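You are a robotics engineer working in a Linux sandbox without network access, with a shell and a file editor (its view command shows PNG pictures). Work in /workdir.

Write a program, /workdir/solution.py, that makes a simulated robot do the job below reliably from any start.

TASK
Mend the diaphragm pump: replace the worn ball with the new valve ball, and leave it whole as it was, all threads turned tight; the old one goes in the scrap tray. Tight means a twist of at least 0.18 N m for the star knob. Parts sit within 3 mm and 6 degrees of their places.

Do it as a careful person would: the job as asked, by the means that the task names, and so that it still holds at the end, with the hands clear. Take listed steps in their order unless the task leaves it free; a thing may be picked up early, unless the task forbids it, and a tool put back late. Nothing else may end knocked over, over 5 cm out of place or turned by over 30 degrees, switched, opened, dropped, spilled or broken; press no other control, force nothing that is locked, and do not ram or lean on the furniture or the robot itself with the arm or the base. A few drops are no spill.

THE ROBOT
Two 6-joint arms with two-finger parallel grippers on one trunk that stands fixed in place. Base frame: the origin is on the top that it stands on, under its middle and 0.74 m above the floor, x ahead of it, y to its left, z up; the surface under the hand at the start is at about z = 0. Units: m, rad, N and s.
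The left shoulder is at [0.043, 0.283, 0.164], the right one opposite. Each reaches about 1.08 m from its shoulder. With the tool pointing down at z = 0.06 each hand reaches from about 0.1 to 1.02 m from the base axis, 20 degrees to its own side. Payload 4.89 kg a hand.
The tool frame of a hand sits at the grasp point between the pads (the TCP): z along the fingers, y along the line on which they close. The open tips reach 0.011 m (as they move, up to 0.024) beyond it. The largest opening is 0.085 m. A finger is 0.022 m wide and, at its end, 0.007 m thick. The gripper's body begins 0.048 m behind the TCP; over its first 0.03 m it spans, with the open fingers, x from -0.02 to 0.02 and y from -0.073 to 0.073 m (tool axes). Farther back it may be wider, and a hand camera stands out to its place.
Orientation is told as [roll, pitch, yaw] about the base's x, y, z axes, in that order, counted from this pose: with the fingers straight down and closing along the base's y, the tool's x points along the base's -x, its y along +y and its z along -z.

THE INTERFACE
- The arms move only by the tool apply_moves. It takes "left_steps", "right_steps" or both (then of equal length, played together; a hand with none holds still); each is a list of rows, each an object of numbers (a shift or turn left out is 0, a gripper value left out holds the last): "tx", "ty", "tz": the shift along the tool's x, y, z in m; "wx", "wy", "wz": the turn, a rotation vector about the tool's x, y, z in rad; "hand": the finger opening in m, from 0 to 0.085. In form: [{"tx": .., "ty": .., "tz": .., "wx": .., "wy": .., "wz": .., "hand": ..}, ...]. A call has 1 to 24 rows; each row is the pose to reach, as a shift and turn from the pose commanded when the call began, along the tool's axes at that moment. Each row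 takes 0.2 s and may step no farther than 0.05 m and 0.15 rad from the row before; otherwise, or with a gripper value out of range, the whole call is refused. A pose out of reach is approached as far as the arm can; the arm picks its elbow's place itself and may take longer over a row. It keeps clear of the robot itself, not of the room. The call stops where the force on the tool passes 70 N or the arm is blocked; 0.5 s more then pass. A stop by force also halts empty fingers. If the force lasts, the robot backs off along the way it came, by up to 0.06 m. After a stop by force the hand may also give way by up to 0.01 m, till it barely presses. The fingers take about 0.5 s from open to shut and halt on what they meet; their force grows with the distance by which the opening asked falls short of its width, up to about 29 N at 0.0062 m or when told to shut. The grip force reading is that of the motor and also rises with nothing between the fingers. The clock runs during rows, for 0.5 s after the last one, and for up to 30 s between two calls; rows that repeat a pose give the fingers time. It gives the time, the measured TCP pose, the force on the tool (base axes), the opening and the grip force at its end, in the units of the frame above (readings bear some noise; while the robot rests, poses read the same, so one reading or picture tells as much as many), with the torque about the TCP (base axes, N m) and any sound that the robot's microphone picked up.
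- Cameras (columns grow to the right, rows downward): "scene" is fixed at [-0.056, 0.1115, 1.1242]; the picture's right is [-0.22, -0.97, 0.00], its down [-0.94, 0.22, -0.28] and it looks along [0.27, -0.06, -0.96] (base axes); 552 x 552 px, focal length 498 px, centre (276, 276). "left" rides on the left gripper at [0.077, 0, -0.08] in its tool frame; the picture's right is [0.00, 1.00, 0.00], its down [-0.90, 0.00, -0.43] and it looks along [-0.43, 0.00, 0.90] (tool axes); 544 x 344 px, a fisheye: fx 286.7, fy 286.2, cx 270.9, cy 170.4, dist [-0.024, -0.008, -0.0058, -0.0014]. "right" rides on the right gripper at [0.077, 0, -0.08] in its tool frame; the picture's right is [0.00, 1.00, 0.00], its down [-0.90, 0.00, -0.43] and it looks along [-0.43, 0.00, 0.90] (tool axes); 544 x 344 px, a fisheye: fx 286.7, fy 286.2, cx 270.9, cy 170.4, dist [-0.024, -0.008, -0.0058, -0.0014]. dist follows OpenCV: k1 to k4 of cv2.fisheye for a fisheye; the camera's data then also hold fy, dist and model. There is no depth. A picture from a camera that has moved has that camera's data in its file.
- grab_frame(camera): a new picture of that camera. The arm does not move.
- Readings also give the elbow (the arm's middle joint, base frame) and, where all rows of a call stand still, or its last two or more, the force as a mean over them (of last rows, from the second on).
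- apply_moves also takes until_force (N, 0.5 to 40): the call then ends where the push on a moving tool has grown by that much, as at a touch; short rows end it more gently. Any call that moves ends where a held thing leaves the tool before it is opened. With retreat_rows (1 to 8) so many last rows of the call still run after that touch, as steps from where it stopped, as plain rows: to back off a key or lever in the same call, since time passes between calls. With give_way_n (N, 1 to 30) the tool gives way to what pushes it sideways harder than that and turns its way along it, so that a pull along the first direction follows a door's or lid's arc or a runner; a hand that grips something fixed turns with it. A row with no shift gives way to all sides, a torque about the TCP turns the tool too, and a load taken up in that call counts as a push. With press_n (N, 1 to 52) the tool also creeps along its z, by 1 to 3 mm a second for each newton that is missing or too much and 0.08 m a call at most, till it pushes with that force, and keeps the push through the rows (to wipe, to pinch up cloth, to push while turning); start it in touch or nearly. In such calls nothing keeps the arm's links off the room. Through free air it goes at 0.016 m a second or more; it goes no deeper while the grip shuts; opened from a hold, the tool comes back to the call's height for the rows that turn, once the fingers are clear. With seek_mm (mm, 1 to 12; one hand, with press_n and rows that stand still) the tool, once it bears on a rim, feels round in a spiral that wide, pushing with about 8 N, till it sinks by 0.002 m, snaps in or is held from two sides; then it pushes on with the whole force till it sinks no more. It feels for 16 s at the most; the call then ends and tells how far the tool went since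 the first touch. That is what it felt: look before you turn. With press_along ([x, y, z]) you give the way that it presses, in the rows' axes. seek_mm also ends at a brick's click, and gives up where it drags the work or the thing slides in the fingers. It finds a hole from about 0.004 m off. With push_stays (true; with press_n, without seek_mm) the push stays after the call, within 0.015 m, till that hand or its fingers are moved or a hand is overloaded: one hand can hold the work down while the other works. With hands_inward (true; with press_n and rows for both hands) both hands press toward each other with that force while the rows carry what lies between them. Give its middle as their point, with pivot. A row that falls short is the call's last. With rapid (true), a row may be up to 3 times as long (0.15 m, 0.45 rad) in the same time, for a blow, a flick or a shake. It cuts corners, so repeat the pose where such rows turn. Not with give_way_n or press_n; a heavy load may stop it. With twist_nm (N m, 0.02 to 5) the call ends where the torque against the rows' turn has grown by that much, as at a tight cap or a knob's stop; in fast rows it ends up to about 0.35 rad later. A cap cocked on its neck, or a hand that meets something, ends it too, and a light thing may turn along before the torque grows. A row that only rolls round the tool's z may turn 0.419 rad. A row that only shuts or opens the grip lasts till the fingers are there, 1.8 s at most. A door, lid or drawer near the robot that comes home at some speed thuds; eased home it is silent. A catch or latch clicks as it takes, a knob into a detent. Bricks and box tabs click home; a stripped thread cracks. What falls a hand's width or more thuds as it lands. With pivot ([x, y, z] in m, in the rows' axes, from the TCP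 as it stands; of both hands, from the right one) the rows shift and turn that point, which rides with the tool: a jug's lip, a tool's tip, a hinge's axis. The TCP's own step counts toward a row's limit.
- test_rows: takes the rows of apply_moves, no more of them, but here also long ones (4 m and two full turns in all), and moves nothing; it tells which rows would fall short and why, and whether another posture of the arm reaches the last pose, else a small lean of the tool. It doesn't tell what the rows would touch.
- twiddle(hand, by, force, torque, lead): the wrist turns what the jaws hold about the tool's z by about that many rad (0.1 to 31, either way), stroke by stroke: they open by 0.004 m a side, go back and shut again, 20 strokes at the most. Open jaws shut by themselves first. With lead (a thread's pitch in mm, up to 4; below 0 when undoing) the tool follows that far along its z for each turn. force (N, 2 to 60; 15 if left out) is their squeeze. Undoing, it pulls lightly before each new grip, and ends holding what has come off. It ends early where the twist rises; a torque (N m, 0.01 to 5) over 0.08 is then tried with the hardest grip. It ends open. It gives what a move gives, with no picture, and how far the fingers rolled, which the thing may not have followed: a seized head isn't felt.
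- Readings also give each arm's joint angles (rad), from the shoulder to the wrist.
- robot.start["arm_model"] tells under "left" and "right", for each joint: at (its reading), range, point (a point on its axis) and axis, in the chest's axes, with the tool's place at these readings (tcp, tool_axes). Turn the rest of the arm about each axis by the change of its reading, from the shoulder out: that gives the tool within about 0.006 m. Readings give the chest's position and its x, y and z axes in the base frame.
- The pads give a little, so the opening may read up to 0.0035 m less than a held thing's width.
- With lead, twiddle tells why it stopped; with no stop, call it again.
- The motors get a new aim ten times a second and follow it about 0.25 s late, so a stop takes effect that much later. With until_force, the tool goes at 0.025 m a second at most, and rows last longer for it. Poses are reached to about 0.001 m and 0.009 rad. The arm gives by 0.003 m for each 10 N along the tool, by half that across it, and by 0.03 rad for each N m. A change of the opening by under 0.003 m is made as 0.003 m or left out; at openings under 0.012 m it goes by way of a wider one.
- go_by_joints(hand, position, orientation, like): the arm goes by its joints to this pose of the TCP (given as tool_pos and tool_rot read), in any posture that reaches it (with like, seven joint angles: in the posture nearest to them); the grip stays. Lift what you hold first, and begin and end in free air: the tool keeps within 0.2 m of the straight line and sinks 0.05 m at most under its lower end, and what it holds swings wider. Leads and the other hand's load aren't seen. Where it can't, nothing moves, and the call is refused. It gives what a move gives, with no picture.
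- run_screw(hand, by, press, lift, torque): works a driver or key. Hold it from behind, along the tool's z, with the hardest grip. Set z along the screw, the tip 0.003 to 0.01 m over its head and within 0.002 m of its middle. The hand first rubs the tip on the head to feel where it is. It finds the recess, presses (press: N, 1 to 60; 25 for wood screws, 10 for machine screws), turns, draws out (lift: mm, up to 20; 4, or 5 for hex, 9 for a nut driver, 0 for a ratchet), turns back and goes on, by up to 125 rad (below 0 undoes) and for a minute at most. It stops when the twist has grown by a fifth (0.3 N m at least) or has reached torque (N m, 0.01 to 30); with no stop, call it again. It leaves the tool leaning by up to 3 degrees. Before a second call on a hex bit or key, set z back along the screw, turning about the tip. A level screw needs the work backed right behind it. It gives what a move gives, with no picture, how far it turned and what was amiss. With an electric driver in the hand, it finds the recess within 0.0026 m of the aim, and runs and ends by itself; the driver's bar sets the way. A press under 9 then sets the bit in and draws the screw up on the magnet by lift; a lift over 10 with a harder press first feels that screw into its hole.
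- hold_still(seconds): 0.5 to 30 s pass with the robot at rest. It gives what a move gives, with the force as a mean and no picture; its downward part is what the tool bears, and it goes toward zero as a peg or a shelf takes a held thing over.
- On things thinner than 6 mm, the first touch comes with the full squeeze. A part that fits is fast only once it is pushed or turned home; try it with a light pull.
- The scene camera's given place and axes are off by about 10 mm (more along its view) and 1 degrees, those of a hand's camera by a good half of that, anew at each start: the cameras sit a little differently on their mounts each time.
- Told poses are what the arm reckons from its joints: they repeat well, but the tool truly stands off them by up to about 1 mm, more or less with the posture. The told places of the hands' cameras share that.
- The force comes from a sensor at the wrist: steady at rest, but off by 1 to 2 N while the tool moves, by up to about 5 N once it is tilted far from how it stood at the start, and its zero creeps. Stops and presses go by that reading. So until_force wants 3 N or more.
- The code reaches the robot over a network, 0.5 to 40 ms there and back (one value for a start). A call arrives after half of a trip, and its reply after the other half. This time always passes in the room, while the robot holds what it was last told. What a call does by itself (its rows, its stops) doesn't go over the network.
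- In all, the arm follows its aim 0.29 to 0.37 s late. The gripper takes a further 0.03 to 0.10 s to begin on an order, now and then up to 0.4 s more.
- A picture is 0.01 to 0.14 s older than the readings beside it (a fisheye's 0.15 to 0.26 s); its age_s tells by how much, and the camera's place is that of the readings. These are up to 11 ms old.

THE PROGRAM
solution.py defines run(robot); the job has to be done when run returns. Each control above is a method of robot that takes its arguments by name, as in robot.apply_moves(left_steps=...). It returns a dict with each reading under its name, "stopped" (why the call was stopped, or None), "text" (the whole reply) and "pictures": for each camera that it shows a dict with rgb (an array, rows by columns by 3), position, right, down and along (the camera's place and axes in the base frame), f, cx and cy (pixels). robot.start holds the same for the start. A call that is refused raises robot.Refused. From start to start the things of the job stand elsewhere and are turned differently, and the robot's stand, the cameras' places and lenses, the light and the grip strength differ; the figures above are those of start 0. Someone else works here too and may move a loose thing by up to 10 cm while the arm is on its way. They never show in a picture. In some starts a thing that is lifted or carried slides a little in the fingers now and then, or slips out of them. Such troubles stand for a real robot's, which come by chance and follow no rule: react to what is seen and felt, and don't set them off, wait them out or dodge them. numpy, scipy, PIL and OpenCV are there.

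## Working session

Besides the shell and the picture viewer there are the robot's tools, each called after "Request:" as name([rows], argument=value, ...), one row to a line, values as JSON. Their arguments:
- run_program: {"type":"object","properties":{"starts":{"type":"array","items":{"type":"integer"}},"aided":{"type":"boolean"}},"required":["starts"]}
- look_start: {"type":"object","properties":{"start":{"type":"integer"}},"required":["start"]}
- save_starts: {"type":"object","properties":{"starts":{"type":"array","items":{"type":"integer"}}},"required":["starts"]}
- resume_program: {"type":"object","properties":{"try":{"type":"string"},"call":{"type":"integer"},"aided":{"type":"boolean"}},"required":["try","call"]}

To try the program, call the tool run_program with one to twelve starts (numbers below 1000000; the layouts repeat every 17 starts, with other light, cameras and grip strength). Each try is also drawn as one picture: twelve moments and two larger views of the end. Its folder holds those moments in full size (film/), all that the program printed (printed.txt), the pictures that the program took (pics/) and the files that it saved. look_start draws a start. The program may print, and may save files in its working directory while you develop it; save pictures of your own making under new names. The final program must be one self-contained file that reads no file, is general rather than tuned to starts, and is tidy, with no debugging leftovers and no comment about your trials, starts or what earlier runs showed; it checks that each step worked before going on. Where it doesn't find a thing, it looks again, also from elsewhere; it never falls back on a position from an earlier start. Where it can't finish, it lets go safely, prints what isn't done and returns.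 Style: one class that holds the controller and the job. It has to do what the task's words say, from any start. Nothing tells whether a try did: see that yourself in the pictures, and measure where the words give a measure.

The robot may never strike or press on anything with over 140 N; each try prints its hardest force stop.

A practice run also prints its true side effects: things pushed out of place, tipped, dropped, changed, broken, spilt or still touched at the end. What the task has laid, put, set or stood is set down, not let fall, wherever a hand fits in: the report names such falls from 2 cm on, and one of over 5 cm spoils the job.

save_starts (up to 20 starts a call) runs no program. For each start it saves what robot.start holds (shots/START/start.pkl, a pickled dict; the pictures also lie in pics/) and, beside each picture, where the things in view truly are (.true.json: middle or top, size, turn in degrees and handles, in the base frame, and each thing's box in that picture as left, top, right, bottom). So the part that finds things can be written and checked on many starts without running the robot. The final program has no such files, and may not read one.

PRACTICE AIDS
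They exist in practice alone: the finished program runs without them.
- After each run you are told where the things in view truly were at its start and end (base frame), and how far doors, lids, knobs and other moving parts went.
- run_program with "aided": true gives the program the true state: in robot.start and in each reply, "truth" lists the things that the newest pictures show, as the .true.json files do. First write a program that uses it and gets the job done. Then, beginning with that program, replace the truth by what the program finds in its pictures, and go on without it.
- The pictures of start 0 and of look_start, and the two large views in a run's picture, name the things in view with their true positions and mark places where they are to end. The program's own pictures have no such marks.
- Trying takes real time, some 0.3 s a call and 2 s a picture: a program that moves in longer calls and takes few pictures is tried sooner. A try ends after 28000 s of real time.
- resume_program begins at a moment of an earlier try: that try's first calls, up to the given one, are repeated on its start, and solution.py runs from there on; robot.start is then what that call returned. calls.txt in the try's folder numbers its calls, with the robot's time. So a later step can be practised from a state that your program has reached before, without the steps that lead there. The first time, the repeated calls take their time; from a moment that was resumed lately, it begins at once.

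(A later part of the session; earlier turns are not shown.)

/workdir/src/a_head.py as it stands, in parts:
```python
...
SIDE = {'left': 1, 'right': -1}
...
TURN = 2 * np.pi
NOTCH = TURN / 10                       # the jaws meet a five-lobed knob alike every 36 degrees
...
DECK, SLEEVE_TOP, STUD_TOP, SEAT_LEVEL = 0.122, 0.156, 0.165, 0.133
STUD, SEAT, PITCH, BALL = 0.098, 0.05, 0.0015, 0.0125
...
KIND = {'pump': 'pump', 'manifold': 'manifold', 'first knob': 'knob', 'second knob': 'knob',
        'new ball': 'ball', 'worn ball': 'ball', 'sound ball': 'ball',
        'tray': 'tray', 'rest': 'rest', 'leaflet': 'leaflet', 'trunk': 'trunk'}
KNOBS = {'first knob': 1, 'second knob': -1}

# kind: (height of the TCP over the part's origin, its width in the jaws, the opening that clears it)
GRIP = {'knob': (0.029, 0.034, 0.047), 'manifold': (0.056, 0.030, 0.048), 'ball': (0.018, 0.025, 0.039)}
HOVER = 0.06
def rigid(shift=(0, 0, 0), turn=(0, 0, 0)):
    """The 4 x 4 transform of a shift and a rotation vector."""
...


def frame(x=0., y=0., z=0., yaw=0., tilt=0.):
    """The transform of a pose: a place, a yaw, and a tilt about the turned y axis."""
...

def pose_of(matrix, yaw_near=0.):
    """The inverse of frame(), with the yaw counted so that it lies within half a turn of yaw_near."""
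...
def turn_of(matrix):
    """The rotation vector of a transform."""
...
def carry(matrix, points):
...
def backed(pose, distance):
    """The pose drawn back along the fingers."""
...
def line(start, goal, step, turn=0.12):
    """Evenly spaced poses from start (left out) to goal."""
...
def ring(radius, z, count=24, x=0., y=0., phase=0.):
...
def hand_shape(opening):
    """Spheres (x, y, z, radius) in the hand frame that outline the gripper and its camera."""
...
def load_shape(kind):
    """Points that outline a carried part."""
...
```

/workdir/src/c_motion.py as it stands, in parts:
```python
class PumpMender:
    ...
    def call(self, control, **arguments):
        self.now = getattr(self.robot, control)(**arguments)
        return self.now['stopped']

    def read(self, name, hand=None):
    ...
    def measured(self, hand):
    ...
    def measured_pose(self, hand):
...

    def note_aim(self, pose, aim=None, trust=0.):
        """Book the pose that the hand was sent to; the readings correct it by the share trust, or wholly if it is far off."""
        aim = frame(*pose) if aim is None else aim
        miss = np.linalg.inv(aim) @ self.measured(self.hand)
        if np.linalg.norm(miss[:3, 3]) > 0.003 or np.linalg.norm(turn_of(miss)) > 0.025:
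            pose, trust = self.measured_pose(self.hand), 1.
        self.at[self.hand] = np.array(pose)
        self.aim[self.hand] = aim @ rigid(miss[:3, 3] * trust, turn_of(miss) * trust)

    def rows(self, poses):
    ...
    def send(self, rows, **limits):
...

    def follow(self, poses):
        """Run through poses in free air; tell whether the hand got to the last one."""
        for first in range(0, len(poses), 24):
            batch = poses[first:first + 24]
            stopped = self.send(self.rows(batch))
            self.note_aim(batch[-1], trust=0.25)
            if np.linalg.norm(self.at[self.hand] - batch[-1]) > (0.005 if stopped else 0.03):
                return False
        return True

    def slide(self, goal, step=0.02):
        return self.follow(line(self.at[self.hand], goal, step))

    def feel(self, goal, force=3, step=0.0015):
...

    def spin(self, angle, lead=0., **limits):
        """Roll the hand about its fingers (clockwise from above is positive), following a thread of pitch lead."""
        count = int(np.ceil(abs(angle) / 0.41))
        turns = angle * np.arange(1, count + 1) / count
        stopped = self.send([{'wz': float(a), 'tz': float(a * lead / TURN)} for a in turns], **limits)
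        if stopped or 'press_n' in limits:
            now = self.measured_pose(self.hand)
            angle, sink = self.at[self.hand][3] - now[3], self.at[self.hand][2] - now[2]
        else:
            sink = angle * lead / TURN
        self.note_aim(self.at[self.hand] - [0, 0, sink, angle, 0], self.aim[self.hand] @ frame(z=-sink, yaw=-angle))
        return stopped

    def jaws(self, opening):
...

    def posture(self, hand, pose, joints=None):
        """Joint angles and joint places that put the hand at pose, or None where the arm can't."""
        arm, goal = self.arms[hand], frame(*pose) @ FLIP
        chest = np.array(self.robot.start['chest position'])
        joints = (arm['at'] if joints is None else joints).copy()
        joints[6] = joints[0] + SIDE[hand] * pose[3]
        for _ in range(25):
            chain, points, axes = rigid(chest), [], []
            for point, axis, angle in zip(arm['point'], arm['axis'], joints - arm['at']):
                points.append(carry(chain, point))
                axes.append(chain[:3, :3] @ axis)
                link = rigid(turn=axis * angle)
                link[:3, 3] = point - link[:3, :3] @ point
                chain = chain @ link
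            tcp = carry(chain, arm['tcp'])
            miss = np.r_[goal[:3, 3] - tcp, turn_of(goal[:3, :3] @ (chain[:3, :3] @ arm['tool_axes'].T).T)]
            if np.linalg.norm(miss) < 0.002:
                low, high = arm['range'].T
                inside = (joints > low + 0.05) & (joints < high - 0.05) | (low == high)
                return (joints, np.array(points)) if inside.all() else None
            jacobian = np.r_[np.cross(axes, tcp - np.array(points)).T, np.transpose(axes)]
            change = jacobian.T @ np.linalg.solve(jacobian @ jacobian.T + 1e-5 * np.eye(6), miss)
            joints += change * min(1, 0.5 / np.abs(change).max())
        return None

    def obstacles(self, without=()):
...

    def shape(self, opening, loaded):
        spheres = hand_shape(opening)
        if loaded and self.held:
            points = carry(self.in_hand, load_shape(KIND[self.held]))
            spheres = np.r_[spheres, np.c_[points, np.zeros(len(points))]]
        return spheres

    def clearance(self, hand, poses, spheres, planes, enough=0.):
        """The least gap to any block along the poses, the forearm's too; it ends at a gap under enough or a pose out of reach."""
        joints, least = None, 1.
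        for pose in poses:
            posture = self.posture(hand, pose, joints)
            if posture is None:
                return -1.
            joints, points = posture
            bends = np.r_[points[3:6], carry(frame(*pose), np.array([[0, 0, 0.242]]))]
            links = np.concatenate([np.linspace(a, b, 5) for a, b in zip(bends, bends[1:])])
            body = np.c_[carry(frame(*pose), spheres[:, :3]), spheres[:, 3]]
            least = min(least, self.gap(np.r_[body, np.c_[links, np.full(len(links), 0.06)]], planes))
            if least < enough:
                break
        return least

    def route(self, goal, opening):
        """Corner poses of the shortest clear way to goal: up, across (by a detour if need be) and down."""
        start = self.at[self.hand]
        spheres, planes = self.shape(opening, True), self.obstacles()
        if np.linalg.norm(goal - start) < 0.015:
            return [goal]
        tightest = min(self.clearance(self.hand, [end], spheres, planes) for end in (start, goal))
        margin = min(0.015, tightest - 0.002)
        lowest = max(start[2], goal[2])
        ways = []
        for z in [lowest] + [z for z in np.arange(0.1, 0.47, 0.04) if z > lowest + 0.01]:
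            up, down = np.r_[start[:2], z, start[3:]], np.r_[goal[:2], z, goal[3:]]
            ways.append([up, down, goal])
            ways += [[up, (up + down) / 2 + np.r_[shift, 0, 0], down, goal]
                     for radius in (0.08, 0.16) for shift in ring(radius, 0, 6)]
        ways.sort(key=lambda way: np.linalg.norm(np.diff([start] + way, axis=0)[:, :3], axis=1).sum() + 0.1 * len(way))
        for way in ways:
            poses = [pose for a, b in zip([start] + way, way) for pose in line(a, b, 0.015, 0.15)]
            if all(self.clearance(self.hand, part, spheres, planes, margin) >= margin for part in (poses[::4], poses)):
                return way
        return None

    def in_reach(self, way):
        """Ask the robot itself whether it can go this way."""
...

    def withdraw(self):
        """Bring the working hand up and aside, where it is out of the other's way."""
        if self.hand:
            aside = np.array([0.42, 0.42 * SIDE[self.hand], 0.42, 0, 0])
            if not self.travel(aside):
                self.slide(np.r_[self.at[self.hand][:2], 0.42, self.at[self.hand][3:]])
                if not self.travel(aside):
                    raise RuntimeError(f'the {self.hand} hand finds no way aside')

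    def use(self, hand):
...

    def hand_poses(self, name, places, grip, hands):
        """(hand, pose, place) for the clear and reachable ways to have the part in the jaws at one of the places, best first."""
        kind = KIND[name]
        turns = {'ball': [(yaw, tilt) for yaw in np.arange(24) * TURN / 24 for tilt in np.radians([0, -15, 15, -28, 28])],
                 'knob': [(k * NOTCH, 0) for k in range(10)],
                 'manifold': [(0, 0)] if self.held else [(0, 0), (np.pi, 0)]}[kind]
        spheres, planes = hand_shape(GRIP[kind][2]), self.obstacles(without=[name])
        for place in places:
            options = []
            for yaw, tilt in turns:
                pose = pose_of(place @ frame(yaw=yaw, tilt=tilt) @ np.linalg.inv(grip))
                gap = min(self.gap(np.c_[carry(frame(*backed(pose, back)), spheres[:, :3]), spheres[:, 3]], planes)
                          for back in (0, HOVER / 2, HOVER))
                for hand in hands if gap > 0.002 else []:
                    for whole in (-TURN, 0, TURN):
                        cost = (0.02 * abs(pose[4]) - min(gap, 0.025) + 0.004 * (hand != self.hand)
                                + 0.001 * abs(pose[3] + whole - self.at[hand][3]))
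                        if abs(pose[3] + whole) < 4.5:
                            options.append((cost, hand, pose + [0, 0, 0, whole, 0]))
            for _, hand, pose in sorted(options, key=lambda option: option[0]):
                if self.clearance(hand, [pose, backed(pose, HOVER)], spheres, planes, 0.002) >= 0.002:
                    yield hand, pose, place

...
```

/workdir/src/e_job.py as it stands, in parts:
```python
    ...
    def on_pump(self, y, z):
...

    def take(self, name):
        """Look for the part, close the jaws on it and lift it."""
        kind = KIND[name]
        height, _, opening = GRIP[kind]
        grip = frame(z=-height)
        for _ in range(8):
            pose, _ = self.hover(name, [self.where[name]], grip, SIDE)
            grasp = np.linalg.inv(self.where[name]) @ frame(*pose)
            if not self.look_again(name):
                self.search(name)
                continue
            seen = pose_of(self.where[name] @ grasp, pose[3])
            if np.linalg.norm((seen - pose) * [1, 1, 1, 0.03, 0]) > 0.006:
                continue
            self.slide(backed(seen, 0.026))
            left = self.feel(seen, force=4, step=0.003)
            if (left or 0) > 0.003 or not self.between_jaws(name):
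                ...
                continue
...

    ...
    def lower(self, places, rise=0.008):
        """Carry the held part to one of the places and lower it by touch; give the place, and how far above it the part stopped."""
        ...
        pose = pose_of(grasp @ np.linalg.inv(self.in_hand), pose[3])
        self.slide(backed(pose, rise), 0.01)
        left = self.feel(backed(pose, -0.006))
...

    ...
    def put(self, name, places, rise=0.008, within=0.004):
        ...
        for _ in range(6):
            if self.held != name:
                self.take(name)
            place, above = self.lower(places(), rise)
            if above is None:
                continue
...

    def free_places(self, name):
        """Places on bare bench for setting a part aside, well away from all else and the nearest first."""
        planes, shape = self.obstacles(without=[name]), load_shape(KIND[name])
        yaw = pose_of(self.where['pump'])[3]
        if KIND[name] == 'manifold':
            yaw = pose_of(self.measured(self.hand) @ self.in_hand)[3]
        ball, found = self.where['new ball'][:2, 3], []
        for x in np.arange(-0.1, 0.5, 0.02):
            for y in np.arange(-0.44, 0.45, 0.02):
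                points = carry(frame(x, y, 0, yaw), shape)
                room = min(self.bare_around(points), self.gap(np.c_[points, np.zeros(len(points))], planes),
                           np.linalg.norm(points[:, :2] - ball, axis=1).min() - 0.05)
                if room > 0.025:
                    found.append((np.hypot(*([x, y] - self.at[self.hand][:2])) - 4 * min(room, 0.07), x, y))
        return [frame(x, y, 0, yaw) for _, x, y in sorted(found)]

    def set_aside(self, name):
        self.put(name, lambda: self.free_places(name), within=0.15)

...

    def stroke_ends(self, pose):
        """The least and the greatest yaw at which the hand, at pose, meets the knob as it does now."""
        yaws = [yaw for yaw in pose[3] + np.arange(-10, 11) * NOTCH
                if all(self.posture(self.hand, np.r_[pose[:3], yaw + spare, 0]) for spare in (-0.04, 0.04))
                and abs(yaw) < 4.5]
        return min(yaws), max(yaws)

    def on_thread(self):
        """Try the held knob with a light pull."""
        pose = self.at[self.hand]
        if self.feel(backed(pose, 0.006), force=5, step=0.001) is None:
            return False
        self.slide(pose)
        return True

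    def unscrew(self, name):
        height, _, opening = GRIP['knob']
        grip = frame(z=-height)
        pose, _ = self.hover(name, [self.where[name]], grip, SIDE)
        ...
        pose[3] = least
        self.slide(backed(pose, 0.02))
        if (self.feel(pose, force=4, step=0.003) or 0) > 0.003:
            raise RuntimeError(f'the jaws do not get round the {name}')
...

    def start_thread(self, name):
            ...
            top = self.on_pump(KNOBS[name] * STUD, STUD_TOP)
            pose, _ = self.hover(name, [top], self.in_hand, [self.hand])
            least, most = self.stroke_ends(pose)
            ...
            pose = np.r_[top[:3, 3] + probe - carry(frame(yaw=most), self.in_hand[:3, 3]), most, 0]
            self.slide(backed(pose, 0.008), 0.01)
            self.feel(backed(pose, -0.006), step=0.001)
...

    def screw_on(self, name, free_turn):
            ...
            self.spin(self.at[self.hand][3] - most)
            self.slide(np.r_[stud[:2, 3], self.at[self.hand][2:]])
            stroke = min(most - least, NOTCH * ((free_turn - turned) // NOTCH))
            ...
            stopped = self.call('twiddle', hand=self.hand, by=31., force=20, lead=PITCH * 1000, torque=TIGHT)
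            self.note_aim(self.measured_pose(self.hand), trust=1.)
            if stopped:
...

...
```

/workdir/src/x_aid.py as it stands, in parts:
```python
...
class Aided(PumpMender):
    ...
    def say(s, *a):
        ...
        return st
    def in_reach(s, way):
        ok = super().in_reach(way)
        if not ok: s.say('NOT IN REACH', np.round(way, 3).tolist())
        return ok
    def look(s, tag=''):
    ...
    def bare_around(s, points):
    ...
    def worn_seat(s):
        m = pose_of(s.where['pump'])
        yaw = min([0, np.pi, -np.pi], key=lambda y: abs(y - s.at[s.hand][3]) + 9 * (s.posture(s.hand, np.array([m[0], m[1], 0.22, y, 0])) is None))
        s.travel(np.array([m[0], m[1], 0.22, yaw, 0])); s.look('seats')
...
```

```bash
cd /workdir && python3 - <<'E'
import re
p='src/c_motion.py'; s=open(p).read()
s=s.replace('''        self.now = getattr(self.robot, control)(**arguments)
        return self.now['stopped']
''','''        """Use one of the robot's controls; give the reason why it didn't run to its end, or None."""
        self.now = getattr(self.robot, control)(**arguments)
        return self.now['stopped'] or ('out of reach' if 'hand out of reach' in self.now['text'] else None)
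''')
a=s.index('    def route(self'); b=s.index('    def withdraw(self')
s=s[:a]+'''    def routes(self, goal):
        """The corner poses of clear ways to goal, the shortest first: up, across (by a detour if need be) and down."""
        start = self.at[self.hand]
        if np.linalg.norm(goal - start) < 0.015:
            yield [goal]
            return
        spheres, planes = self.shape(float(self.read('gripper_width'))), self.obstacles()
        tightest = min(self.clearance([end], spheres, planes) for end in (start, goal))
        margin = min(0.015, tightest - 0.002)
        lowest = max(start[2], goal[2])
        ways = []
        for z in [lowest] + [z for z in np.arange(0.1, 0.47, 0.04) if z > lowest + 0.01]:
            up, down = np.r_[start[:2], z, start[3:]], np.r_[goal[:2], z, goal[3:]]
            ways.append([up, down, goal])
            ways += [[up, (up + down) / 2 + np.r_[shift, 0, 0], down, goal]
                     for radius in (0.08, 0.16) for shift in ring(radius, 0, 6)]
        ways.sort(key=lambda way: np.linalg.norm(np.diff([start] + way, axis=0)[:, :3], axis=1).sum() + 0.1 * len(way))
        for way in ways:
            poses = self.along(way, 0.015)
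            if all(self.clearance(part, spheres, planes, margin) >= margin for part in (poses[::4], poses)):
                yield way

    def along(self, way, step, turn=0.12):
        return [pose for a, b in zip([self.at[self.hand]] + way, way) for pose in line(a, b, step, turn)]

    def shortfall(self, way):
        """Ask the robot whether its arm can go this way and keep clear of the robot itself; give its objection, or None."""
        rows, keys = self.rows(self.along(way, 0.3, 0.8)[-24:]), ('wx', 'wy', 'wz')
        for before, row in zip(rows, rows[1:]):     # count the turn on past half a turn
            last, turn = np.array([before[key] for key in keys]), np.array([row[key] for key in keys])
            other = turn * (1 - TURN / max(np.linalg.norm(turn), 1e-9))
            if np.linalg.norm(other - last) < np.linalg.norm(turn - last):
                row.update(zip(keys, map(float, other)))
        text = self.robot.test_rows(**{self.hand + '_steps': rows})['text']
        return text if 'fall short' in text else None

    def travel(self, goal, then=()):
        """Go to goal by a clear way, provided that the poses then can be reached from there; tell whether that worked."""
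        if self.posture(goal) is None:
            return False
        for _, way in zip(range(30), self.routes(goal)):
            objection = self.shortfall(way + list(then))
            if not objection:
                return self.follow(self.along(way, 0.025 if self.held else 0.04))
            if 'no clear posture' in objection:
                break
        return False

'''+s[b:]
s=s.replace('def posture(self, hand, pose, joints=None):','def posture(self, pose, joints=None):').replace('arm, goal = self.arms[hand], frame','arm, goal = self.arms[self.hand], frame').replace('joints[6] = joints[0] + SIDE[hand] * pose[3]','joints[6] = joints[0] + SIDE[self.hand] * pose[3]')
s=s.replace('def clearance(self, hand, poses,','def clearance(self, poses,').replace('self.posture(hand, pose, joints)','self.posture(pose, joints)')
s=s.replace('def shape(self, opening, loaded):','def shape(self, opening):').replace('if loaded and self.held:','if self.held:')
a=s.index('    def hand_poses(self')
s=s[:a]+'''    def hand_poses(self, name, place, grip):
        """The clear poses of the hand that have the part between the jaws at this place, the best first."""
        kind = KIND[name]
        turns = {'ball': [(yaw, tilt) for yaw in np.arange(24) * TURN / 24 for tilt in np.radians([0, -15, 15, -28, 28])],
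                 'knob': [(k * NOTCH, 0) for k in range(10)],
                 'manifold': [(0, 0)] if self.held else [(0, 0), (np.pi, 0)]}[kind]
        spheres, planes = hand_shape(GRIP[kind][2]), self.obstacles(without=[name])
        options = []
        for yaw, tilt in turns:
            pose = pose_of(place @ frame(yaw=yaw, tilt=tilt) @ np.linalg.inv(grip))
            gap = min(self.gap(np.c_[carry(frame(*backed(pose, back)), spheres[:, :3]), spheres[:, 3]], planes)
                      for back in (0, HOVER / 2, HOVER))
            for counted in pose[3] + np.array([-TURN, 0, TURN]):
                cost = 0.02 * abs(pose[4]) - min(gap, 0.025) + 0.001 * abs(counted - self.at[self.hand][3])
                if gap > 0.002 and abs(counted) < 4.5:
                    options.append((cost, np.r_[pose[:3], counted, pose[4]]))
        for _, pose in sorted(options, key=lambda option: option[0]):
            if self.clearance([pose, backed(pose, HOVER)], spheres, planes, 0.002) >= 0.002:
                yield pose

    def hover(self, name, places, grip, hands):
        """Bring the first hand that can over the first place that it can work at; give its working pose and the place."""
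        opening = GRIP[KIND[name]][2]
        for hand in hands:
            self.use(hand)
            if not self.held and abs(self.read('gripper_width') - opening) > 0.003:
                self.jaws(opening)
            for place in places() if callable(places) else places:
                for pose in self.hand_poses(name, place, grip):
                    if self.travel(backed(pose, HOVER), then=[backed(pose, -0.006)]):
                        return pose, place
        raise RuntimeError(f'no hand can get to where the {name} is to be taken or put')

'''
open(p,'w').write(s)

p='src/e_job.py'; s=open(p).read()
s=s.replace('''    def take(self, name):
        """Look for the part, close the jaws on it and lift it."""''','''    def hands_for(self, *places):
        """Both hands, first the one on whose side the places lie."""
        middle = np.mean([place[1, 3] for place in places])
        return sorted(SIDE, key=lambda hand: -SIDE[hand] * middle - 0.005 * (hand == self.hand))

    def take(self, name, bound_for):
        """Look for the part, close the jaws on it and lift it."""''')
s=s.replace("pose, _ = self.hover(name, [self.where[name]], grip, SIDE)\n            grasp","pose, _ = self.hover(name, lambda: [self.where[name]], grip, self.hands_for(self.where[name], bound_for))\n            grasp")
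s=s.replace("pose, _ = self.hover(name, [self.where[name]], grip, SIDE)","pose, _ = self.hover(name, lambda: [self.where[name]], grip, self.hands_for(self.where[name]))")
s=s.replace('''                self.take(name)
            place, above = self.lower(places(), rise)''','''                self.take(name, places()[0])
            place, above = self.lower(places, rise)''')
s=s.replace('''            if self.held != name:
                self.take(name)
            top = self.on_pump(KNOBS[name] * STUD, STUD_TOP)
''','''            if self.held != name:
                self.take(name, self.on_pump(KNOBS[name] * STUD, STUD_TOP))
            top = self.on_pump(KNOBS[name] * STUD, STUD_TOP)
''').replace("self.hover(name, [top], self.in_hand","self.hover(name, lambda: [top], self.in_hand")
a=s.index('    def free_places'); b=s.index('    def set_aside')
s=s[:a]+'''    def free_places(self, name):
        """Places on bare bench for setting a part aside, well away from all else and the nearest first."""
        if self.held != name:
            return [self.where[name]]
        planes, shape = self.obstacles(), load_shape(KIND[name])
        yaw = pose_of(self.aim[self.hand] @ self.in_hand)[3]
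        ball, shoulder, found = self.where['new ball'][:2, 3], self.arms[self.hand]['point'][0][:2], []
        for x in np.arange(-0.1, 0.55, 0.02):
            for y in np.arange(-0.1, 0.5, 0.02) * SIDE[self.hand]:
                points = carry(frame(x, y, 0, yaw), shape)
                room = min(self.bare_around(points), self.gap(np.c_[points, np.zeros(len(points))], planes),
                           np.linalg.norm(points[:, :2] - ball, axis=1).min() - 0.05)
                if room > 0.02 and np.hypot(*([x, y] - shoulder)) > 0.27:
                    found.append((np.hypot(*([x, y] - self.at[self.hand][:2])) - 4 * min(room, 0.07), x, y))
        return [frame(x, y, 0, yaw) for _, x, y in sorted(found)]

'''+s[b:]
a=s.index('    def stroke_ends'); b=s.index('    def on_thread')
s=s[:a]+'''    def stroke_ends(self, pose):
        """The least and the greatest yaw that the wrist can turn to at pose, in steps that meet the knob alike."""
        ends = []
        for way in (-1, 1):
            end = pose
            while True:
                beyond = end + [0, 0, 0, way * (NOTCH + 0.04), 0]
                if self.posture(beyond) is None or self.shortfall([pose, beyond]):
                    break
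                end = end + [0, 0, 0, way * NOTCH, 0]
            ends.append(end[3])
        return ends

'''+s[b:]
open(p,'w').write(s)
p='src/c_motion.py'; s=open(p).read()
s=s.replace("for place in places() if callable(places) else places:","for place in places():")
open(p,'w').write(s)
p='src/x_aid.py'; s=open(p).read()
s=s.replace('''    def in_reach(s, way):
        ok = super().in_reach(way)
        if not ok: s.say('NOT IN REACH', np.round(way, 3).tolist())
        return ok''','''    def shortfall(s, way):
        t = super().shortfall(way)
        if t: s.say('NOT IN REACH', np.round(way[-1], 3).tolist(), t[26:150])
        return t''').replace("s.posture(s.hand, np.array","s.posture(np.array")
open(p,'w').write(s)
E
cat src/a_head.py src/c_motion.py src/e_job.py src/x_aid.py > solution.py; python3 -c "import solution"
```

```text
(no output)
```

Request:
run_program(starts=[1,3,4,6], aided=true)

```text
start 1: the program crashed; ended at 201 s after 145 calls; force stops 0; side effects: none; picture: runs/014_start1/film.png
truly, at the start (base frame, m): valve ball middle [0.255, 0.09, 0.013], turned -129.0 degrees; outlet manifold middle [0.165, 0.05, 0.149], turned -90.0 degrees; star knob middle [0.165, 0.147, 0.167], turned -90.0 degrees; star knob middle [0.165, -0.049, 0.167], turned -90.0 degrees; scrap tray top [0.26, -0.21, 0.004], turned -90.0 degrees; leaflet middle [0.402, 0.121, 0.133], turned -92.0 degrees
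truly, at the end (base frame, m): valve ball middle [0.255, 0.09, 0.013], turned -129.0 degrees; outlet manifold middle [0.165, 0.05, 0.149], turned -90.0 degrees; star knob middle [0.04, 0.139, 0.011], turned -91.0 degrees; star knob middle [0.165, -0.049, 0.167], turned -90.0 degrees; scrap tray top [0.26, -0.21, 0.004], turned -90.0 degrees; ball rest middle [0.14, -0.205, 0.006], turned -90.0 degrees; scrap tray middle [0.26, -0.21, 0.014], turned -90.0 degrees; leaflet middle [0.402, 0.121, 0.133], turned -92.0 degrees
Traceback (most recent call last):
  File "solution.py", line 734, in run
    try: m.mend(); print('DONE', m.now['clock'], 'cpu', round(time.process_time() - t))
         ~~~~~~^^
  File "solution.py", line 592, in mend
    free_turn[name] = self.unscrew(name)
                      ~~~~~~~~~~~~^^^^^^
  File "solution.py", line 518, in unscrew
    self.spin(pose[3] - least)
    ~~~~~~~~~^^^^^^^^^^^^^^^^^
  File "solution.py", line 210, in spin
    stopped = self.send([{'wz': float(a), 'tz': float(a * lead / TURN)} for a in turns], **limits)
  File "solution.py", line 177, in send
    return self.call('apply_moves', **{self.hand + '_steps': rows}, **limits)
           ~~~~~~~~~^^^^^^^^^^^^^^^^^^^^^^^^^^^^^^^^^^^^^^^^^^^^^^^^^^^^^^^^^
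  File "solution.py", line 626, in call
    st = super().call(control, **k)
  File "solution.py", line 147, in call
    self.now = getattr(self.robot, control)(**arguments)
               ~~~~~~~~~~~~~~~~~~~~~~~~~~~~^^^^^^^^^^^^^
Refused: the rows must be a list of 1 to 24 entries

start 3: the program ran to its end; ended at 431 s after 303 calls; force stops 0; side effects: none; picture: runs/014_start3/film.png
truly, at the start (base frame, m): valve ball middle [0.277, -0.048, 0.013], turned 137.0 degrees; outlet manifold middle [0.135, -0.05, 0.149], turned 90.0 degrees; star knob middle [0.135, -0.147, 0.167], turned 90.0 degrees; star knob middle [0.135, 0.049, 0.167], turned 90.0 degrees; scrap tray top [0.04, 0.21, 0.004], turned 90.0 degrees
truly, at the end (base frame, m): valve ball middle [0.277, -0.048, 0.013], turned 137.0 degrees; outlet manifold middle [0.134, -0.05, 0.149], turned 90.0 degrees; star knob middle [-0.02, -0.14, 0.011], turned 161.0 degrees; star knob middle [0.261, 0.14, 0.011], turned -124.0 degrees; scrap tray top [0.04, 0.21, 0.004], turned 90.0 degrees; ball rest middle [0.16, 0.205, 0.006], turned 90.0 degrees; scrap tray middle [0.04, 0.21, 0.014], turned 90.0 degrees; leaflet middle [-0.218, 0.019, 0.133], turned 79.0 degrees
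TILTED second knob {'name': 'star knob', 'centre': [0.136, 0.05, 0.213], 'size': [0.033, 0.035, 0.022], 'yaw': -124.0, 'tilt': 5, 'foot_top_z': [0.2, 0.226]}
TILTED second knob {'name': 'star knob', 'centre': [0.261, 0.141, 0.072], 'size': [0.033, 0.035, 0.022], 'yaw': -124.0, 'tilt': 5, 'foot_top_z': [0.059, 0.085]}
FAILED 431.1 the manifold could not be picked up

start 4: the program crashed; ended at 198 s after 146 calls; force stops 0; side effects: none; picture: runs/014_start4/film.png
truly, at the start (base frame, m): valve ball middle [0.051, -0.067, 0.013], turned -44.0 degrees; outlet manifold middle [0.165, 0.05, 0.149], turned -90.0 degrees; star knob middle [0.165, 0.147, 0.167], turned -90.0 degrees; star knob middle [0.165, -0.049, 0.167], turned -90.0 degrees; scrap tray top [0.227, -0.18, 0.004], turned 93.0 degrees; leaflet middle [0.487, -0.021, 0.133], turned -79.0 degrees; diaphragms carton middle [0.63, 0.58, 0.025], turned -85.0 degrees
truly, at the end (base frame, m): valve ball middle [0.051, -0.067, 0.013], turned -44.0 degrees; outlet manifold middle [0.165, 0.05, 0.149], turned -90.0 degrees; star knob middle [0.281, 0.261, 0.011], turned 17.0 degrees; star knob middle [0.165, -0.049, 0.167], turned -90.0 degrees; scrap tray top [0.227, -0.18, 0.004], turned 93.0 degrees; scrap tray middle [0.227, -0.18, 0.014], turned 93.0 degrees; ball rest middle [0.14, -0.205, 0.006], turned -90.0 degrees; leaflet middle [0.487, -0.021, 0.133], turned -79.0 degrees
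Traceback (most recent call last):
  File "solution.py", line 734, in run
    try: m.mend(); print('DONE', m.now['clock'], 'cpu', round(time.process_time() - t))
         ~~~~~~^^
  File "solution.py", line 592, in mend
    free_turn[name] = self.unscrew(name)
                      ~~~~~~~~~~~~^^^^^^
  File "solution.py", line 518, in unscrew
    self.spin(pose[3] - least)
    ~~~~~~~~~^^^^^^^^^^^^^^^^^
  File "solution.py", line 210, in spin
    stopped = self.send([{'wz': float(a), 'tz': float(a * lead / TURN)} for a in turns], **limits)
  File "solution.py", line 177, in send
    return self.call('apply_moves', **{self.hand + '_steps': rows}, **limits)
           ~~~~~~~~~^^^^^^^^^^^^^^^^^^^^^^^^^^^^^^^^^^^^^^^^^^^^^^^^^^^^^^^^^
  File "solution.py", line 626, in call
    st = super().call(control, **k)
  File "solution.py", line 147, in call
    self.now = getattr(self.robot, control)(**arguments)
               ~~~~~~~~~~~~~~~~~~~~~~~~~~~~^^^^^^^^^^^^^
Refused: the rows must be a list of 1 to 24 entries

start 6: the program crashed; ended at 200 s after 146 calls; force stops 0; side effects: none; picture: runs/014_start6/film.png
truly, at the start (base frame, m): valve ball middle [0.047, -0.181, 0.013], turned 46.0 degrees; outlet manifold middle [0.165, 0.05, 0.149], turned -90.0 degrees; star knob middle [0.165, 0.147, 0.167], turned -90.0 degrees; star knob middle [0.165, -0.049, 0.167], turned -90.0 degrees; scrap tray top [0.26, -0.21, 0.004], turned -90.0 degrees; leaflet middle [0.522, 0.187, 0.133], turned -90.0 degrees; valve seats carton middle [0.63, -0.48, 0.025], turned -93.0 degrees; scrap tray middle [0.26, -0.21, 0.014], turned -90.0 degrees
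truly, at the end (base frame, m): valve ball middle [0.047, -0.181, 0.013], turned 46.0 degrees; outlet manifold middle [0.165, 0.05, 0.149], turned -90.0 degrees; star knob middle [0.321, 0.139, 0.011], turned 17.0 degrees; star knob middle [0.165, -0.049, 0.167], turned -90.0 degrees; scrap tray top [0.26, -0.21, 0.004], turned -90.0 degrees; ball rest middle [0.14, -0.205, 0.006], turned -90.0 degrees; scrap tray middle [0.26, -0.21, 0.014], turned -90.0 degrees; leaflet middle [0.522, 0.187, 0.133], turned -90.0 degrees
Traceback (most recent call last):
  File "solution.py", line 734, in run
    try: m.mend(); print('DONE', m.now['clock'], 'cpu', round(time.process_time() - t))
         ~~~~~~^^
  File "solution.py", line 592, in mend
    free_turn[name] = self.unscrew(name)
                      ~~~~~~~~~~~~^^^^^^
  File "solution.py", line 518, in unscrew
    self.spin(pose[3] - least)
    ~~~~~~~~~^^^^^^^^^^^^^^^^^
  File "solution.py", line 210, in spin
    stopped = self.send([{'wz': float(a), 'tz': float(a * lead / TURN)} for a in turns], **limits)
  File "solution.py", line 177, in send
    return self.call('apply_moves', **{self.hand + '_steps': rows}, **limits)
           ~~~~~~~~~^^^^^^^^^^^^^^^^^^^^^^^^^^^^^^^^^^^^^^^^^^^^^^^^^^^^^^^^^
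  File "solution.py", line 626, in call
    st = super().call(control, **k)
  File "solution.py", line 147, in call
    self.now = getattr(self.robot, control)(**arguments)
               ~~~~~~~~~~~~~~~~~~~~~~~~~~~~^^^^^^^^^^^^^
Refused: the rows must be a list of 1 to 24 entries
```

```bash
cd /workdir && grep -v -e hold_still -e 'NOT IN' runs/014_start3/log.txt | sed 's/stopped in row \([0-9]*\).*/STOP \1/; s/apply_moves//' | awk '/PUT manifold/{c=1} c&&c++<16' | cut -c1-230; echo;  grep -v -e hold_still -e 'NOT IN' runs/014_start3/log.txt | sed 's/stopped in row \([0-9]*\).*/STOP \1/; s/apply_moves//' | grep -B16 -m1 'HELD second' | cut -c1-200; grep -c 'NOT IN' runs/014_start3/log.txt
```

```text
 334.7 PUT manifold
 340.4      24 {} left [0.4215, 0.4195, 0.4199, -0.002, 0.002] w 0.0468 F [0.4, -0.3, 0.9] T [0.05, 0.03, 0.0]  
 344.8      18 {} right [0.1337, -0.0504, 0.2388, 0.0, -0.0] w 0.0468 F [-0.2, 0.3, -0.5] T [-0.09, -0.02, 0.0]  
 345.8 SEEN manifold [0. 0. 0.] {'name': 'outlet manifold', 'centre': [0.135, -0.05, 0.149], 'size': [0.22, 0.042, 0.054], 'yaw': 90.0, 'tilt': 0, 'foot_top_z': [0.122, 0.176]}
 347.0      2 {} right [0.135, -0.0501, 0.2047, 0.0, -0.0] w 0.0468 F [-0.3, 0.2, -0.5] T [-0.07, -0.02, 0.01]  
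 349.5      9 {'until_force': 4} right [0.1348, -0.0501, 0.1786, 0.0, -0.0] w 0.0468 F [-0.5, 0.3, -0.4] T [-0.08, -0.06, 0.01]  
 352.4      1 {} right [0.1347, -0.0502, 0.1787, -0.002, -0.0] w 0.0344 F [-0.7, 0.9, -0.1] T [-0.18, -0.05, -0.01]  
 353.6      1 {} right [0.1347, -0.0502, 0.1786, -0.002, -0.0] w 0.048 F [-0.6, 0.3, -0.5] T [-0.09, -0.08, 0.01]  
 354.9      3 {} right [0.1349, -0.0501, 0.2386, -0.002, -0.0] w 0.048 F [-0.5, -0.1, -1.0] T [-0.02, -0.06, 0.0]  
 355.9      1 {} right [0.1349, -0.0501, 0.2385, -0.002, -0.0] w 0.048 F [-0.8, 0.2, -0.8] T [-0.08, -0.1, 0.0]  
 356.9 SEEN manifold [0. 0. 0.] {'name': 'outlet manifold', 'centre': [0.135, -0.05, 0.149], 'size': [0.22, 0.042, 0.054], 'yaw': 90.0, 'tilt': 0, 'foot_top_z': [0.122, 0.176]}
 358.1      2 {} right [0.1349, -0.0499, 0.2045, -0.002, -0.0] w 0.048 F [-0.1, -0.1, -0.4] T [-0.02, 0.0, 0.0]  
 360.6      9 {'until_force': 4} right [0.1349, -0.0498, 0.1783, -0.002, 0.002] w 0.048 F [0.0, 0.0, 0.1] T [-0.04, 0.01, 0.01]  
 363.5      1 {} right [0.1349, -0.0498, 0.1782, 0.0, 0.002] w 0.0344 F [-0.3, 0.2, 0.7] T [-0.21, 0.05, -0.03]  
 364.6      1 {} right [0.1348, -0.0498, 0.1782, 0.0, 0.002] w 0.048 F [0.1, 0.2, 0.0] T [-0.07, 0.03, 0.01]  

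 293.6      13 {} left [0.1349, 0.0469, 0.1929, 1.574, 0.003] w 0.0344 F [-3.4, -7.0, -0.6] T [-0.17, 0.1, -0.04]  
 295.1      7 {'until_force': 5} left [0.1349, 0.0469, 0.1929, 1.579, 0.003] w 0.0344 F [-3.5, -3.5, 0.4] T [-0.03, 0.03, -0.02] STOP 4
 296.0      1 {} left [0.1349, 0.0469, 0.1929, 1.576, 0.004] w 0.0344 F [-4.0, -6.4, 1.9] T [-0.21, 0.11, 0.0]  
 297.5      1 {} left [0.1349, 0.0469, 0.1929, 1.58, 0.004] w 0.0468 F [0.9, 0.1, 0.7] T [0.0, 0.1, 0.0]  
 300.9      13 {} left [0.1361, 0.0485, 0.1918, -3.4612, -0.0] w 0.0468 F [0.5, -0.2, 1.5] T [0.05, 0.05, 0.0]  
 302.0      1 {} left [0.1357, 0.0474, 0.1926, -3.4622, -0.0] w 0.0344 F [-1.0, -2.8, 2.3] T [-0.02, 0.03, 0.02]  
 305.3      13 {} left [0.1347, 0.0468, 0.1937, 1.565, 0.002] w 0.0344 F [-6.0, -7.6, 1.2] T [-0.18, -0.03, -0.02]  
 306.8      7 {'until_force': 5} left [0.1347, 0.0468, 0.1937, 1.574, 0.002] w 0.0344 F [-4.0, -5.2, 0.4] T [0.01, -0.06, -0.03] STOP 5
 307.8      1 {} left [0.1347, 0.0468, 0.1937, 1.572, 0.002] w 0.0344 F [-4.3, -8.1, 0.2] T [-0.13, -0.05, 0.04]  
 309.3      1 {} left [0.1347, 0.0468, 0.1937, 1.576, 0.002] w 0.0468 F [0.1, -0.4, 1.1] T [0.06, 0.0, -0.01]  
 312.6      13 {} left [0.1361, 0.0487, 0.1935, -3.4602, 0.002] w 0.0468 F [0.4, -0.9, 0.7] T [0.15, 0.06, -0.03]  
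 314.5      1 {} left [0.1354, 0.0477, 0.1937, -3.4622, -0.0] w 0.0344 F [-2.9, -3.7, 0.9] T [-0.07, 0.12, 0.03]  
 317.8      13 {} left [0.1351, 0.0476, 0.1945, 1.562, 0.002] w 0.0344 F [-3.1, -6.0, 1.0] T [-0.25, 0.2, 0.01]  
 319.9      7 {'until_force': 5} left [0.1362, 0.0496, 0.2002, 1.564, -0.005] w 0.0344 F [0.5, 0.1, 0.8] T [0.01, 0.07, -0.01]  
 321.3      3 {} left [0.1361, 0.0496, 0.2308, 1.564, -0.005] w 0.0344 F [-0.1, 0.3, 0.4] T [-0.03, -0.02, -0.02]  
 322.3 TILTED second knob {'name': 'star knob', 'centre': [0.136, 0.05, 0.213], 'size': [0.033, 0.035, 0.022], 'yaw': -124.0, 'tilt': 5, 'foot_top_z': [0.2, 0.226]}
 322.3 HELD second knob [ 1.3 -0.4  0.4] {'name': 'star knob', 'centre': [0.136, 0.05, 0.213], 'size': [0.033, 0.035, 0.022], 'yaw': -124.0, 'tilt': 5, 'foot_top_z': [0.2, 0.226]}
0
```

```bash
cd /workdir && grep -v -e hold_still -e 'NOT IN' runs/014_start3/log.txt | sed 's/stopped in row \([0-9]*\).*/STOP \1/; s/apply_moves//' | awk '/SEEN first knob/{c=1} c&&c++<26' | cut -c1-160
```

```text
 207.3 SEEN first knob [ 1.1 -0.4  0.1] {'name': 'star knob', 'centre': [-0.02, -0.14, 0.011], 'size': [0.033, 0.035, 0.022], 'yaw': 161.0, 'tilt': 0, 'foot_top
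 213.0      24 {} right [0.3259, -0.3615, 0.4212, 0.463, -0.0] w 0.0468 F [-0.9, 0.5, -0.4] T [-0.11, -0.12, 0.0]  
 214.8      5 {} right [0.4192, -0.4203, 0.421, -0.002, -0.0] w 0.0468 F [-0.6, 0.3, -0.3] T [-0.1, -0.06, 0.0]  
 215.9      1 {} left [0.4193, 0.4205, 0.4202, 0.005, -0.002] w 0.0472 F [1.2, 0.1, 0.2] T [0.0, 0.17, 0.01]  
 220.7      20 {} left [0.1365, 0.0472, 0.2453, 1.574, 0.002] w 0.0472 F [1.1, -0.1, 1.6] T [0.02, 0.15, 0.0]  
 224.3      13 {} left [0.1359, 0.047, 0.2445, -3.4472, -0.004] w 0.0472 F [1.2, 0.5, 1.0] T [-0.06, 0.17, 0.0]  
 225.6      3 {} left [0.1362, 0.0471, 0.2053, -3.4472, -0.004] w 0.0472 F [0.5, 0.4, 0.6] T [-0.03, 0.07, 0.01]  
 227.8      7 {'until_force': 4} left [0.1359, 0.047, 0.1847, -3.4522, 0.004] w 0.0472 F [0.8, 0.7, 0.9] T [-0.09, 0.09, 0.0]  
 229.6      1 {} left [0.136, 0.0475, 0.1848, -3.4522, 0.004] w 0.0344 F [0.7, -0.3, 0.6] T [0.0, 0.07, -0.14]  
 232.9      13 {} left [0.1347, 0.0464, 0.186, 1.572, 0.003] w 0.0344 F [-2.6, -2.3, 0.4] T [-0.22, -0.03, -0.03]  
 234.2      7 {'until_force': 5} left [0.1347, 0.0464, 0.186, 1.579, 0.002] w 0.0344 F [0.0, 0.3, -0.2] T [-0.06, 0.01, 0.02] STOP 4
 235.2      1 {} left [0.1347, 0.0464, 0.186, 1.578, 0.003] w 0.0344 F [-4.0, -2.7, 0.7] T [-0.04, -0.02, 0.03]  
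 236.7      1 {} left [0.1347, 0.0464, 0.186, 1.578, 0.003] w 0.0468 F [0.2, 0.7, 1.0] T [-0.09, 0.01, -0.01]  
 240.1      13 {} left [0.1354, 0.0472, 0.1864, -3.4562, 0.002] w 0.0468 F [0.0, 0.3, 0.7] T [-0.02, -0.02, 0.0]  
 241.2      1 {} left [0.1356, 0.0476, 0.1863, -3.4572, 0.002] w 0.0344 F [0.8, 1.9, 1.0] T [0.1, -0.04, 0.02]  
 244.5      13 {} left [0.1347, 0.047, 0.1875, 1.576, 0.005] w 0.0344 F [-3.2, -2.6, 0.3] T [-0.03, -0.04, -0.02]  
 246.0      7 {'until_force': 5} left [0.1347, 0.047, 0.1875, 1.58, 0.003] w 0.0344 F [-0.1, 0.8, 0.0] T [-0.11, 0.0, 0.0] STOP 4
 246.9      1 {} left [0.1347, 0.047, 0.1875, 1.573, 0.005] w 0.0344 F [-4.1, -3.1, -0.4] T [-0.11, 0.05, 0.0]  
 248.4      1 {} left [0.1347, 0.047, 0.1875, 1.571, 0.004] w 0.0468 F [0.2, 0.7, 0.7] T [-0.08, 0.03, -0.01]  
 251.8      13 {} left [0.1356, 0.0475, 0.1874, -3.4562, -0.0] w 0.0468 F [1.0, 0.1, 1.1] T [0.03, 0.13, 0.0]  
 253.3      1 {} left [0.1356, 0.0476, 0.1875, -3.4572, -0.0] w 0.0344 F [1.3, 0.1, 1.3] T [0.01, 0.15, 0.01]  
 256.6      13 {} left [0.1347, 0.0472, 0.1886, 1.571, 0.004] w 0.0344 F [-3.0, -3.3, 0.7] T [0.04, 0.05, -0.03]  
 257.9      7 {'until_force': 5} left [0.1346, 0.0472, 0.1886, 1.576, 0.003] w 0.0344 F [0.3, -0.3, 0.5] T [0.04, 0.07, 0.0] STOP 4
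 258.9      1 {} left [0.1347, 0.0472, 0.1886, 1.574, 0.005] w 0.0344 F [-3.9, -3.7, 0.5] T [0.08, -0.01, 0.03]  
 260.4      1 {} left [0.1346, 0.0472, 0.1886, 1.574, 0.003] w 0.0468 F [0.7, -0.3, 0.4] T [0.06, 0.09, -0.01]  
```

```bash
cd /workdir && python3 - <<'E'
p='src/c_motion.py'; s=open(p).read()
s=s.replace('''    def note_aim(self, pose, aim=None, trust=0.):
        """Book the pose that the hand was sent to; the readings correct it by the share trust, or wholly if it is far off."""
        aim = frame(*pose) if aim is None else aim
        miss = np.linalg.inv(aim) @ self.measured(self.hand)
        if np.linalg.norm(miss[:3, 3]) > 0.003 or np.linalg.norm(turn_of(miss)) > 0.025:
            pose, trust = self.measured_pose(self.hand), 1.
        self.at[self.hand] = np.array(pose)
        self.aim[self.hand] = aim @ rigid(miss[:3, 3] * trust, turn_of(miss) * trust)
''','''    def note_aim(self, pose, aim=None, free=False):
        """Book the pose that the hand was sent to. The readings correct the booking in free air, and replace it when far off."""
        aim = frame(*pose) if aim is None else aim
        miss = np.linalg.inv(aim) @ self.measured(self.hand)
        if np.linalg.norm(miss[:3, 3]) > 0.004 or np.linalg.norm(turn_of(miss)) > 0.03:
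            pose, aim = self.measured_pose(self.hand), aim @ miss
        elif free:
            aim = aim @ rigid(miss[:3, 3] * 0.75, turn_of(miss) * 0.3)
        self.at[self.hand], self.aim[self.hand] = np.array(pose), aim
''')
s=s.replace('''    def follow(self, poses):
        """Run through poses in free air; tell whether the hand got to the last one."""
        for first in range(0, len(poses), 24):
            batch = poses[first:first + 24]
            stopped = self.send(self.rows(batch))
            self.note_aim(batch[-1], trust=0.25)
            if np.linalg.norm(self.at[self.hand] - batch[-1]) > (0.005 if stopped else 0.03):
                return False
        return True

    def slide(self, goal, step=0.02):
        return self.follow(line(self.at[self.hand], goal, step))
''','''    def follow(self, poses, free=True):
        """Run through the poses; tell whether the hand got to the last one."""
        for first in range(0, len(poses), 24):
            batch = poses[first:first + 24]
            stopped = self.send(self.rows(batch))
            self.note_aim(batch[-1], free=free and not stopped)
            if np.linalg.norm(self.at[self.hand] - batch[-1]) > (0.005 if stopped else 0.04):
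                return False
        return True

    def slide(self, goal, step=0.02, free=True):
        return self.follow(line(self.at[self.hand], goal, step), free)

    def settle(self, goal):
        """Go to a near pose and trim out what the joints' friction leaves of a sideways miss."""
        for _ in range(3):
            self.slide(goal, 0.015)
            if np.linalg.norm(self.read('tool_pos')[:2] - goal[:2]) < 0.0006:
                break
''')
s=s.replace("count = int(np.ceil(abs(angle) / 0.41))","count = max(1, int(np.ceil(abs(angle) / 0.41)))")
s=s.replace("def spin(self, angle, lead=0., **limits):","def spin(self, angle, lead=0., **limits):")
s=s.replace("self.note_aim(self.at[self.hand] - [0, 0, sink, angle, 0], self.aim[self.hand] @ frame(z=-sink, yaw=-angle))",
 "self.note_aim(self.at[self.hand] - [0, 0, sink, angle, 0], self.aim[self.hand] @ frame(z=-sink, yaw=-angle),\n                      free=not (lead or limits or stopped))")
s=s.replace("[(0, 0), (np.pi, 0)]}[kind]","[(0, 0), (np.pi, 0)]}[kind]")
open(p,'w').write(s)
p='src/a_head.py'; s=open(p).read()
s=s.replace('''# kind: (height of the TCP over the part's origin, its width in the jaws, the opening that clears it)
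GRIP = {'knob': (0.029, 0.034, 0.047), 'manifold': (0.056, 0.030, 0.048), 'ball': (0.018, 0.025, 0.039)}''','''# kind: (the part's pose in the hand frame, its width in the jaws, the opening that clears it)
GRIP = {'knob': ((0, 0, -0.029, 0), 0.034, 0.047),
        'manifold': ((0, 0, -0.056, np.pi / 2), 0.030, 0.048),
        'ball': ((0, 0, -0.018, 0), 0.025, 0.039)}''')
open(p,'w').write(s)
p='src/e_job.py'; s=open(p).read()
s=s.replace('''        height, _, opening = GRIP[kind]
        grip = frame(z=-height)''','''        grip, opening = frame(*GRIP[kind][0]), GRIP[kind][2]''').replace('''        height, _, opening = GRIP['knob']
        grip = frame(z=-height)''','''        grip, opening = frame(*GRIP['knob'][0]), GRIP['knob'][2]''')
s=s.replace("self.slide(backed(seen, 0.026))","self.settle(backed(seen, 0.026))").replace("self.slide(backed(pose, rise), 0.01)","self.settle(backed(pose, rise))")
s=s.replace("        self.slide(pose)\n        return True","        self.slide(pose, free=False)\n        return True")
s=s.replace("self.slide(backed(pose, 0.02))\n        if","self.settle(backed(pose, 0.02))\n        if")
s=s.replace('''            self.jaws(opening)
            self.spin(most - least)
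        raise''','''            self.jaws(opening)
            self.spin(most - least)
            self.settle(np.r_[pose[:2], self.at[self.hand][2], least, 0])
        raise''')
s=s.replace("self.slide(backed(pose, 0.008), 0.01)","self.settle(backed(pose, 0.008))")
s=s.replace("self.slide(np.r_[stud[:2, 3], self.at[self.hand][2:]])","self.settle(np.r_[stud[:2, 3], self.at[self.hand][2], most, 0])")
s=s.replace("self.note_aim(self.measured_pose(self.hand), trust=1.)","self.note_aim(self.measured_pose(self.hand), self.measured(self.hand))")
open(p,'w').write(s)
E
cat src/a_head.py src/c_motion.py src/e_job.py src/x_aid.py > solution.py; python3 -c "import solution"
```

```text
(no output)
```

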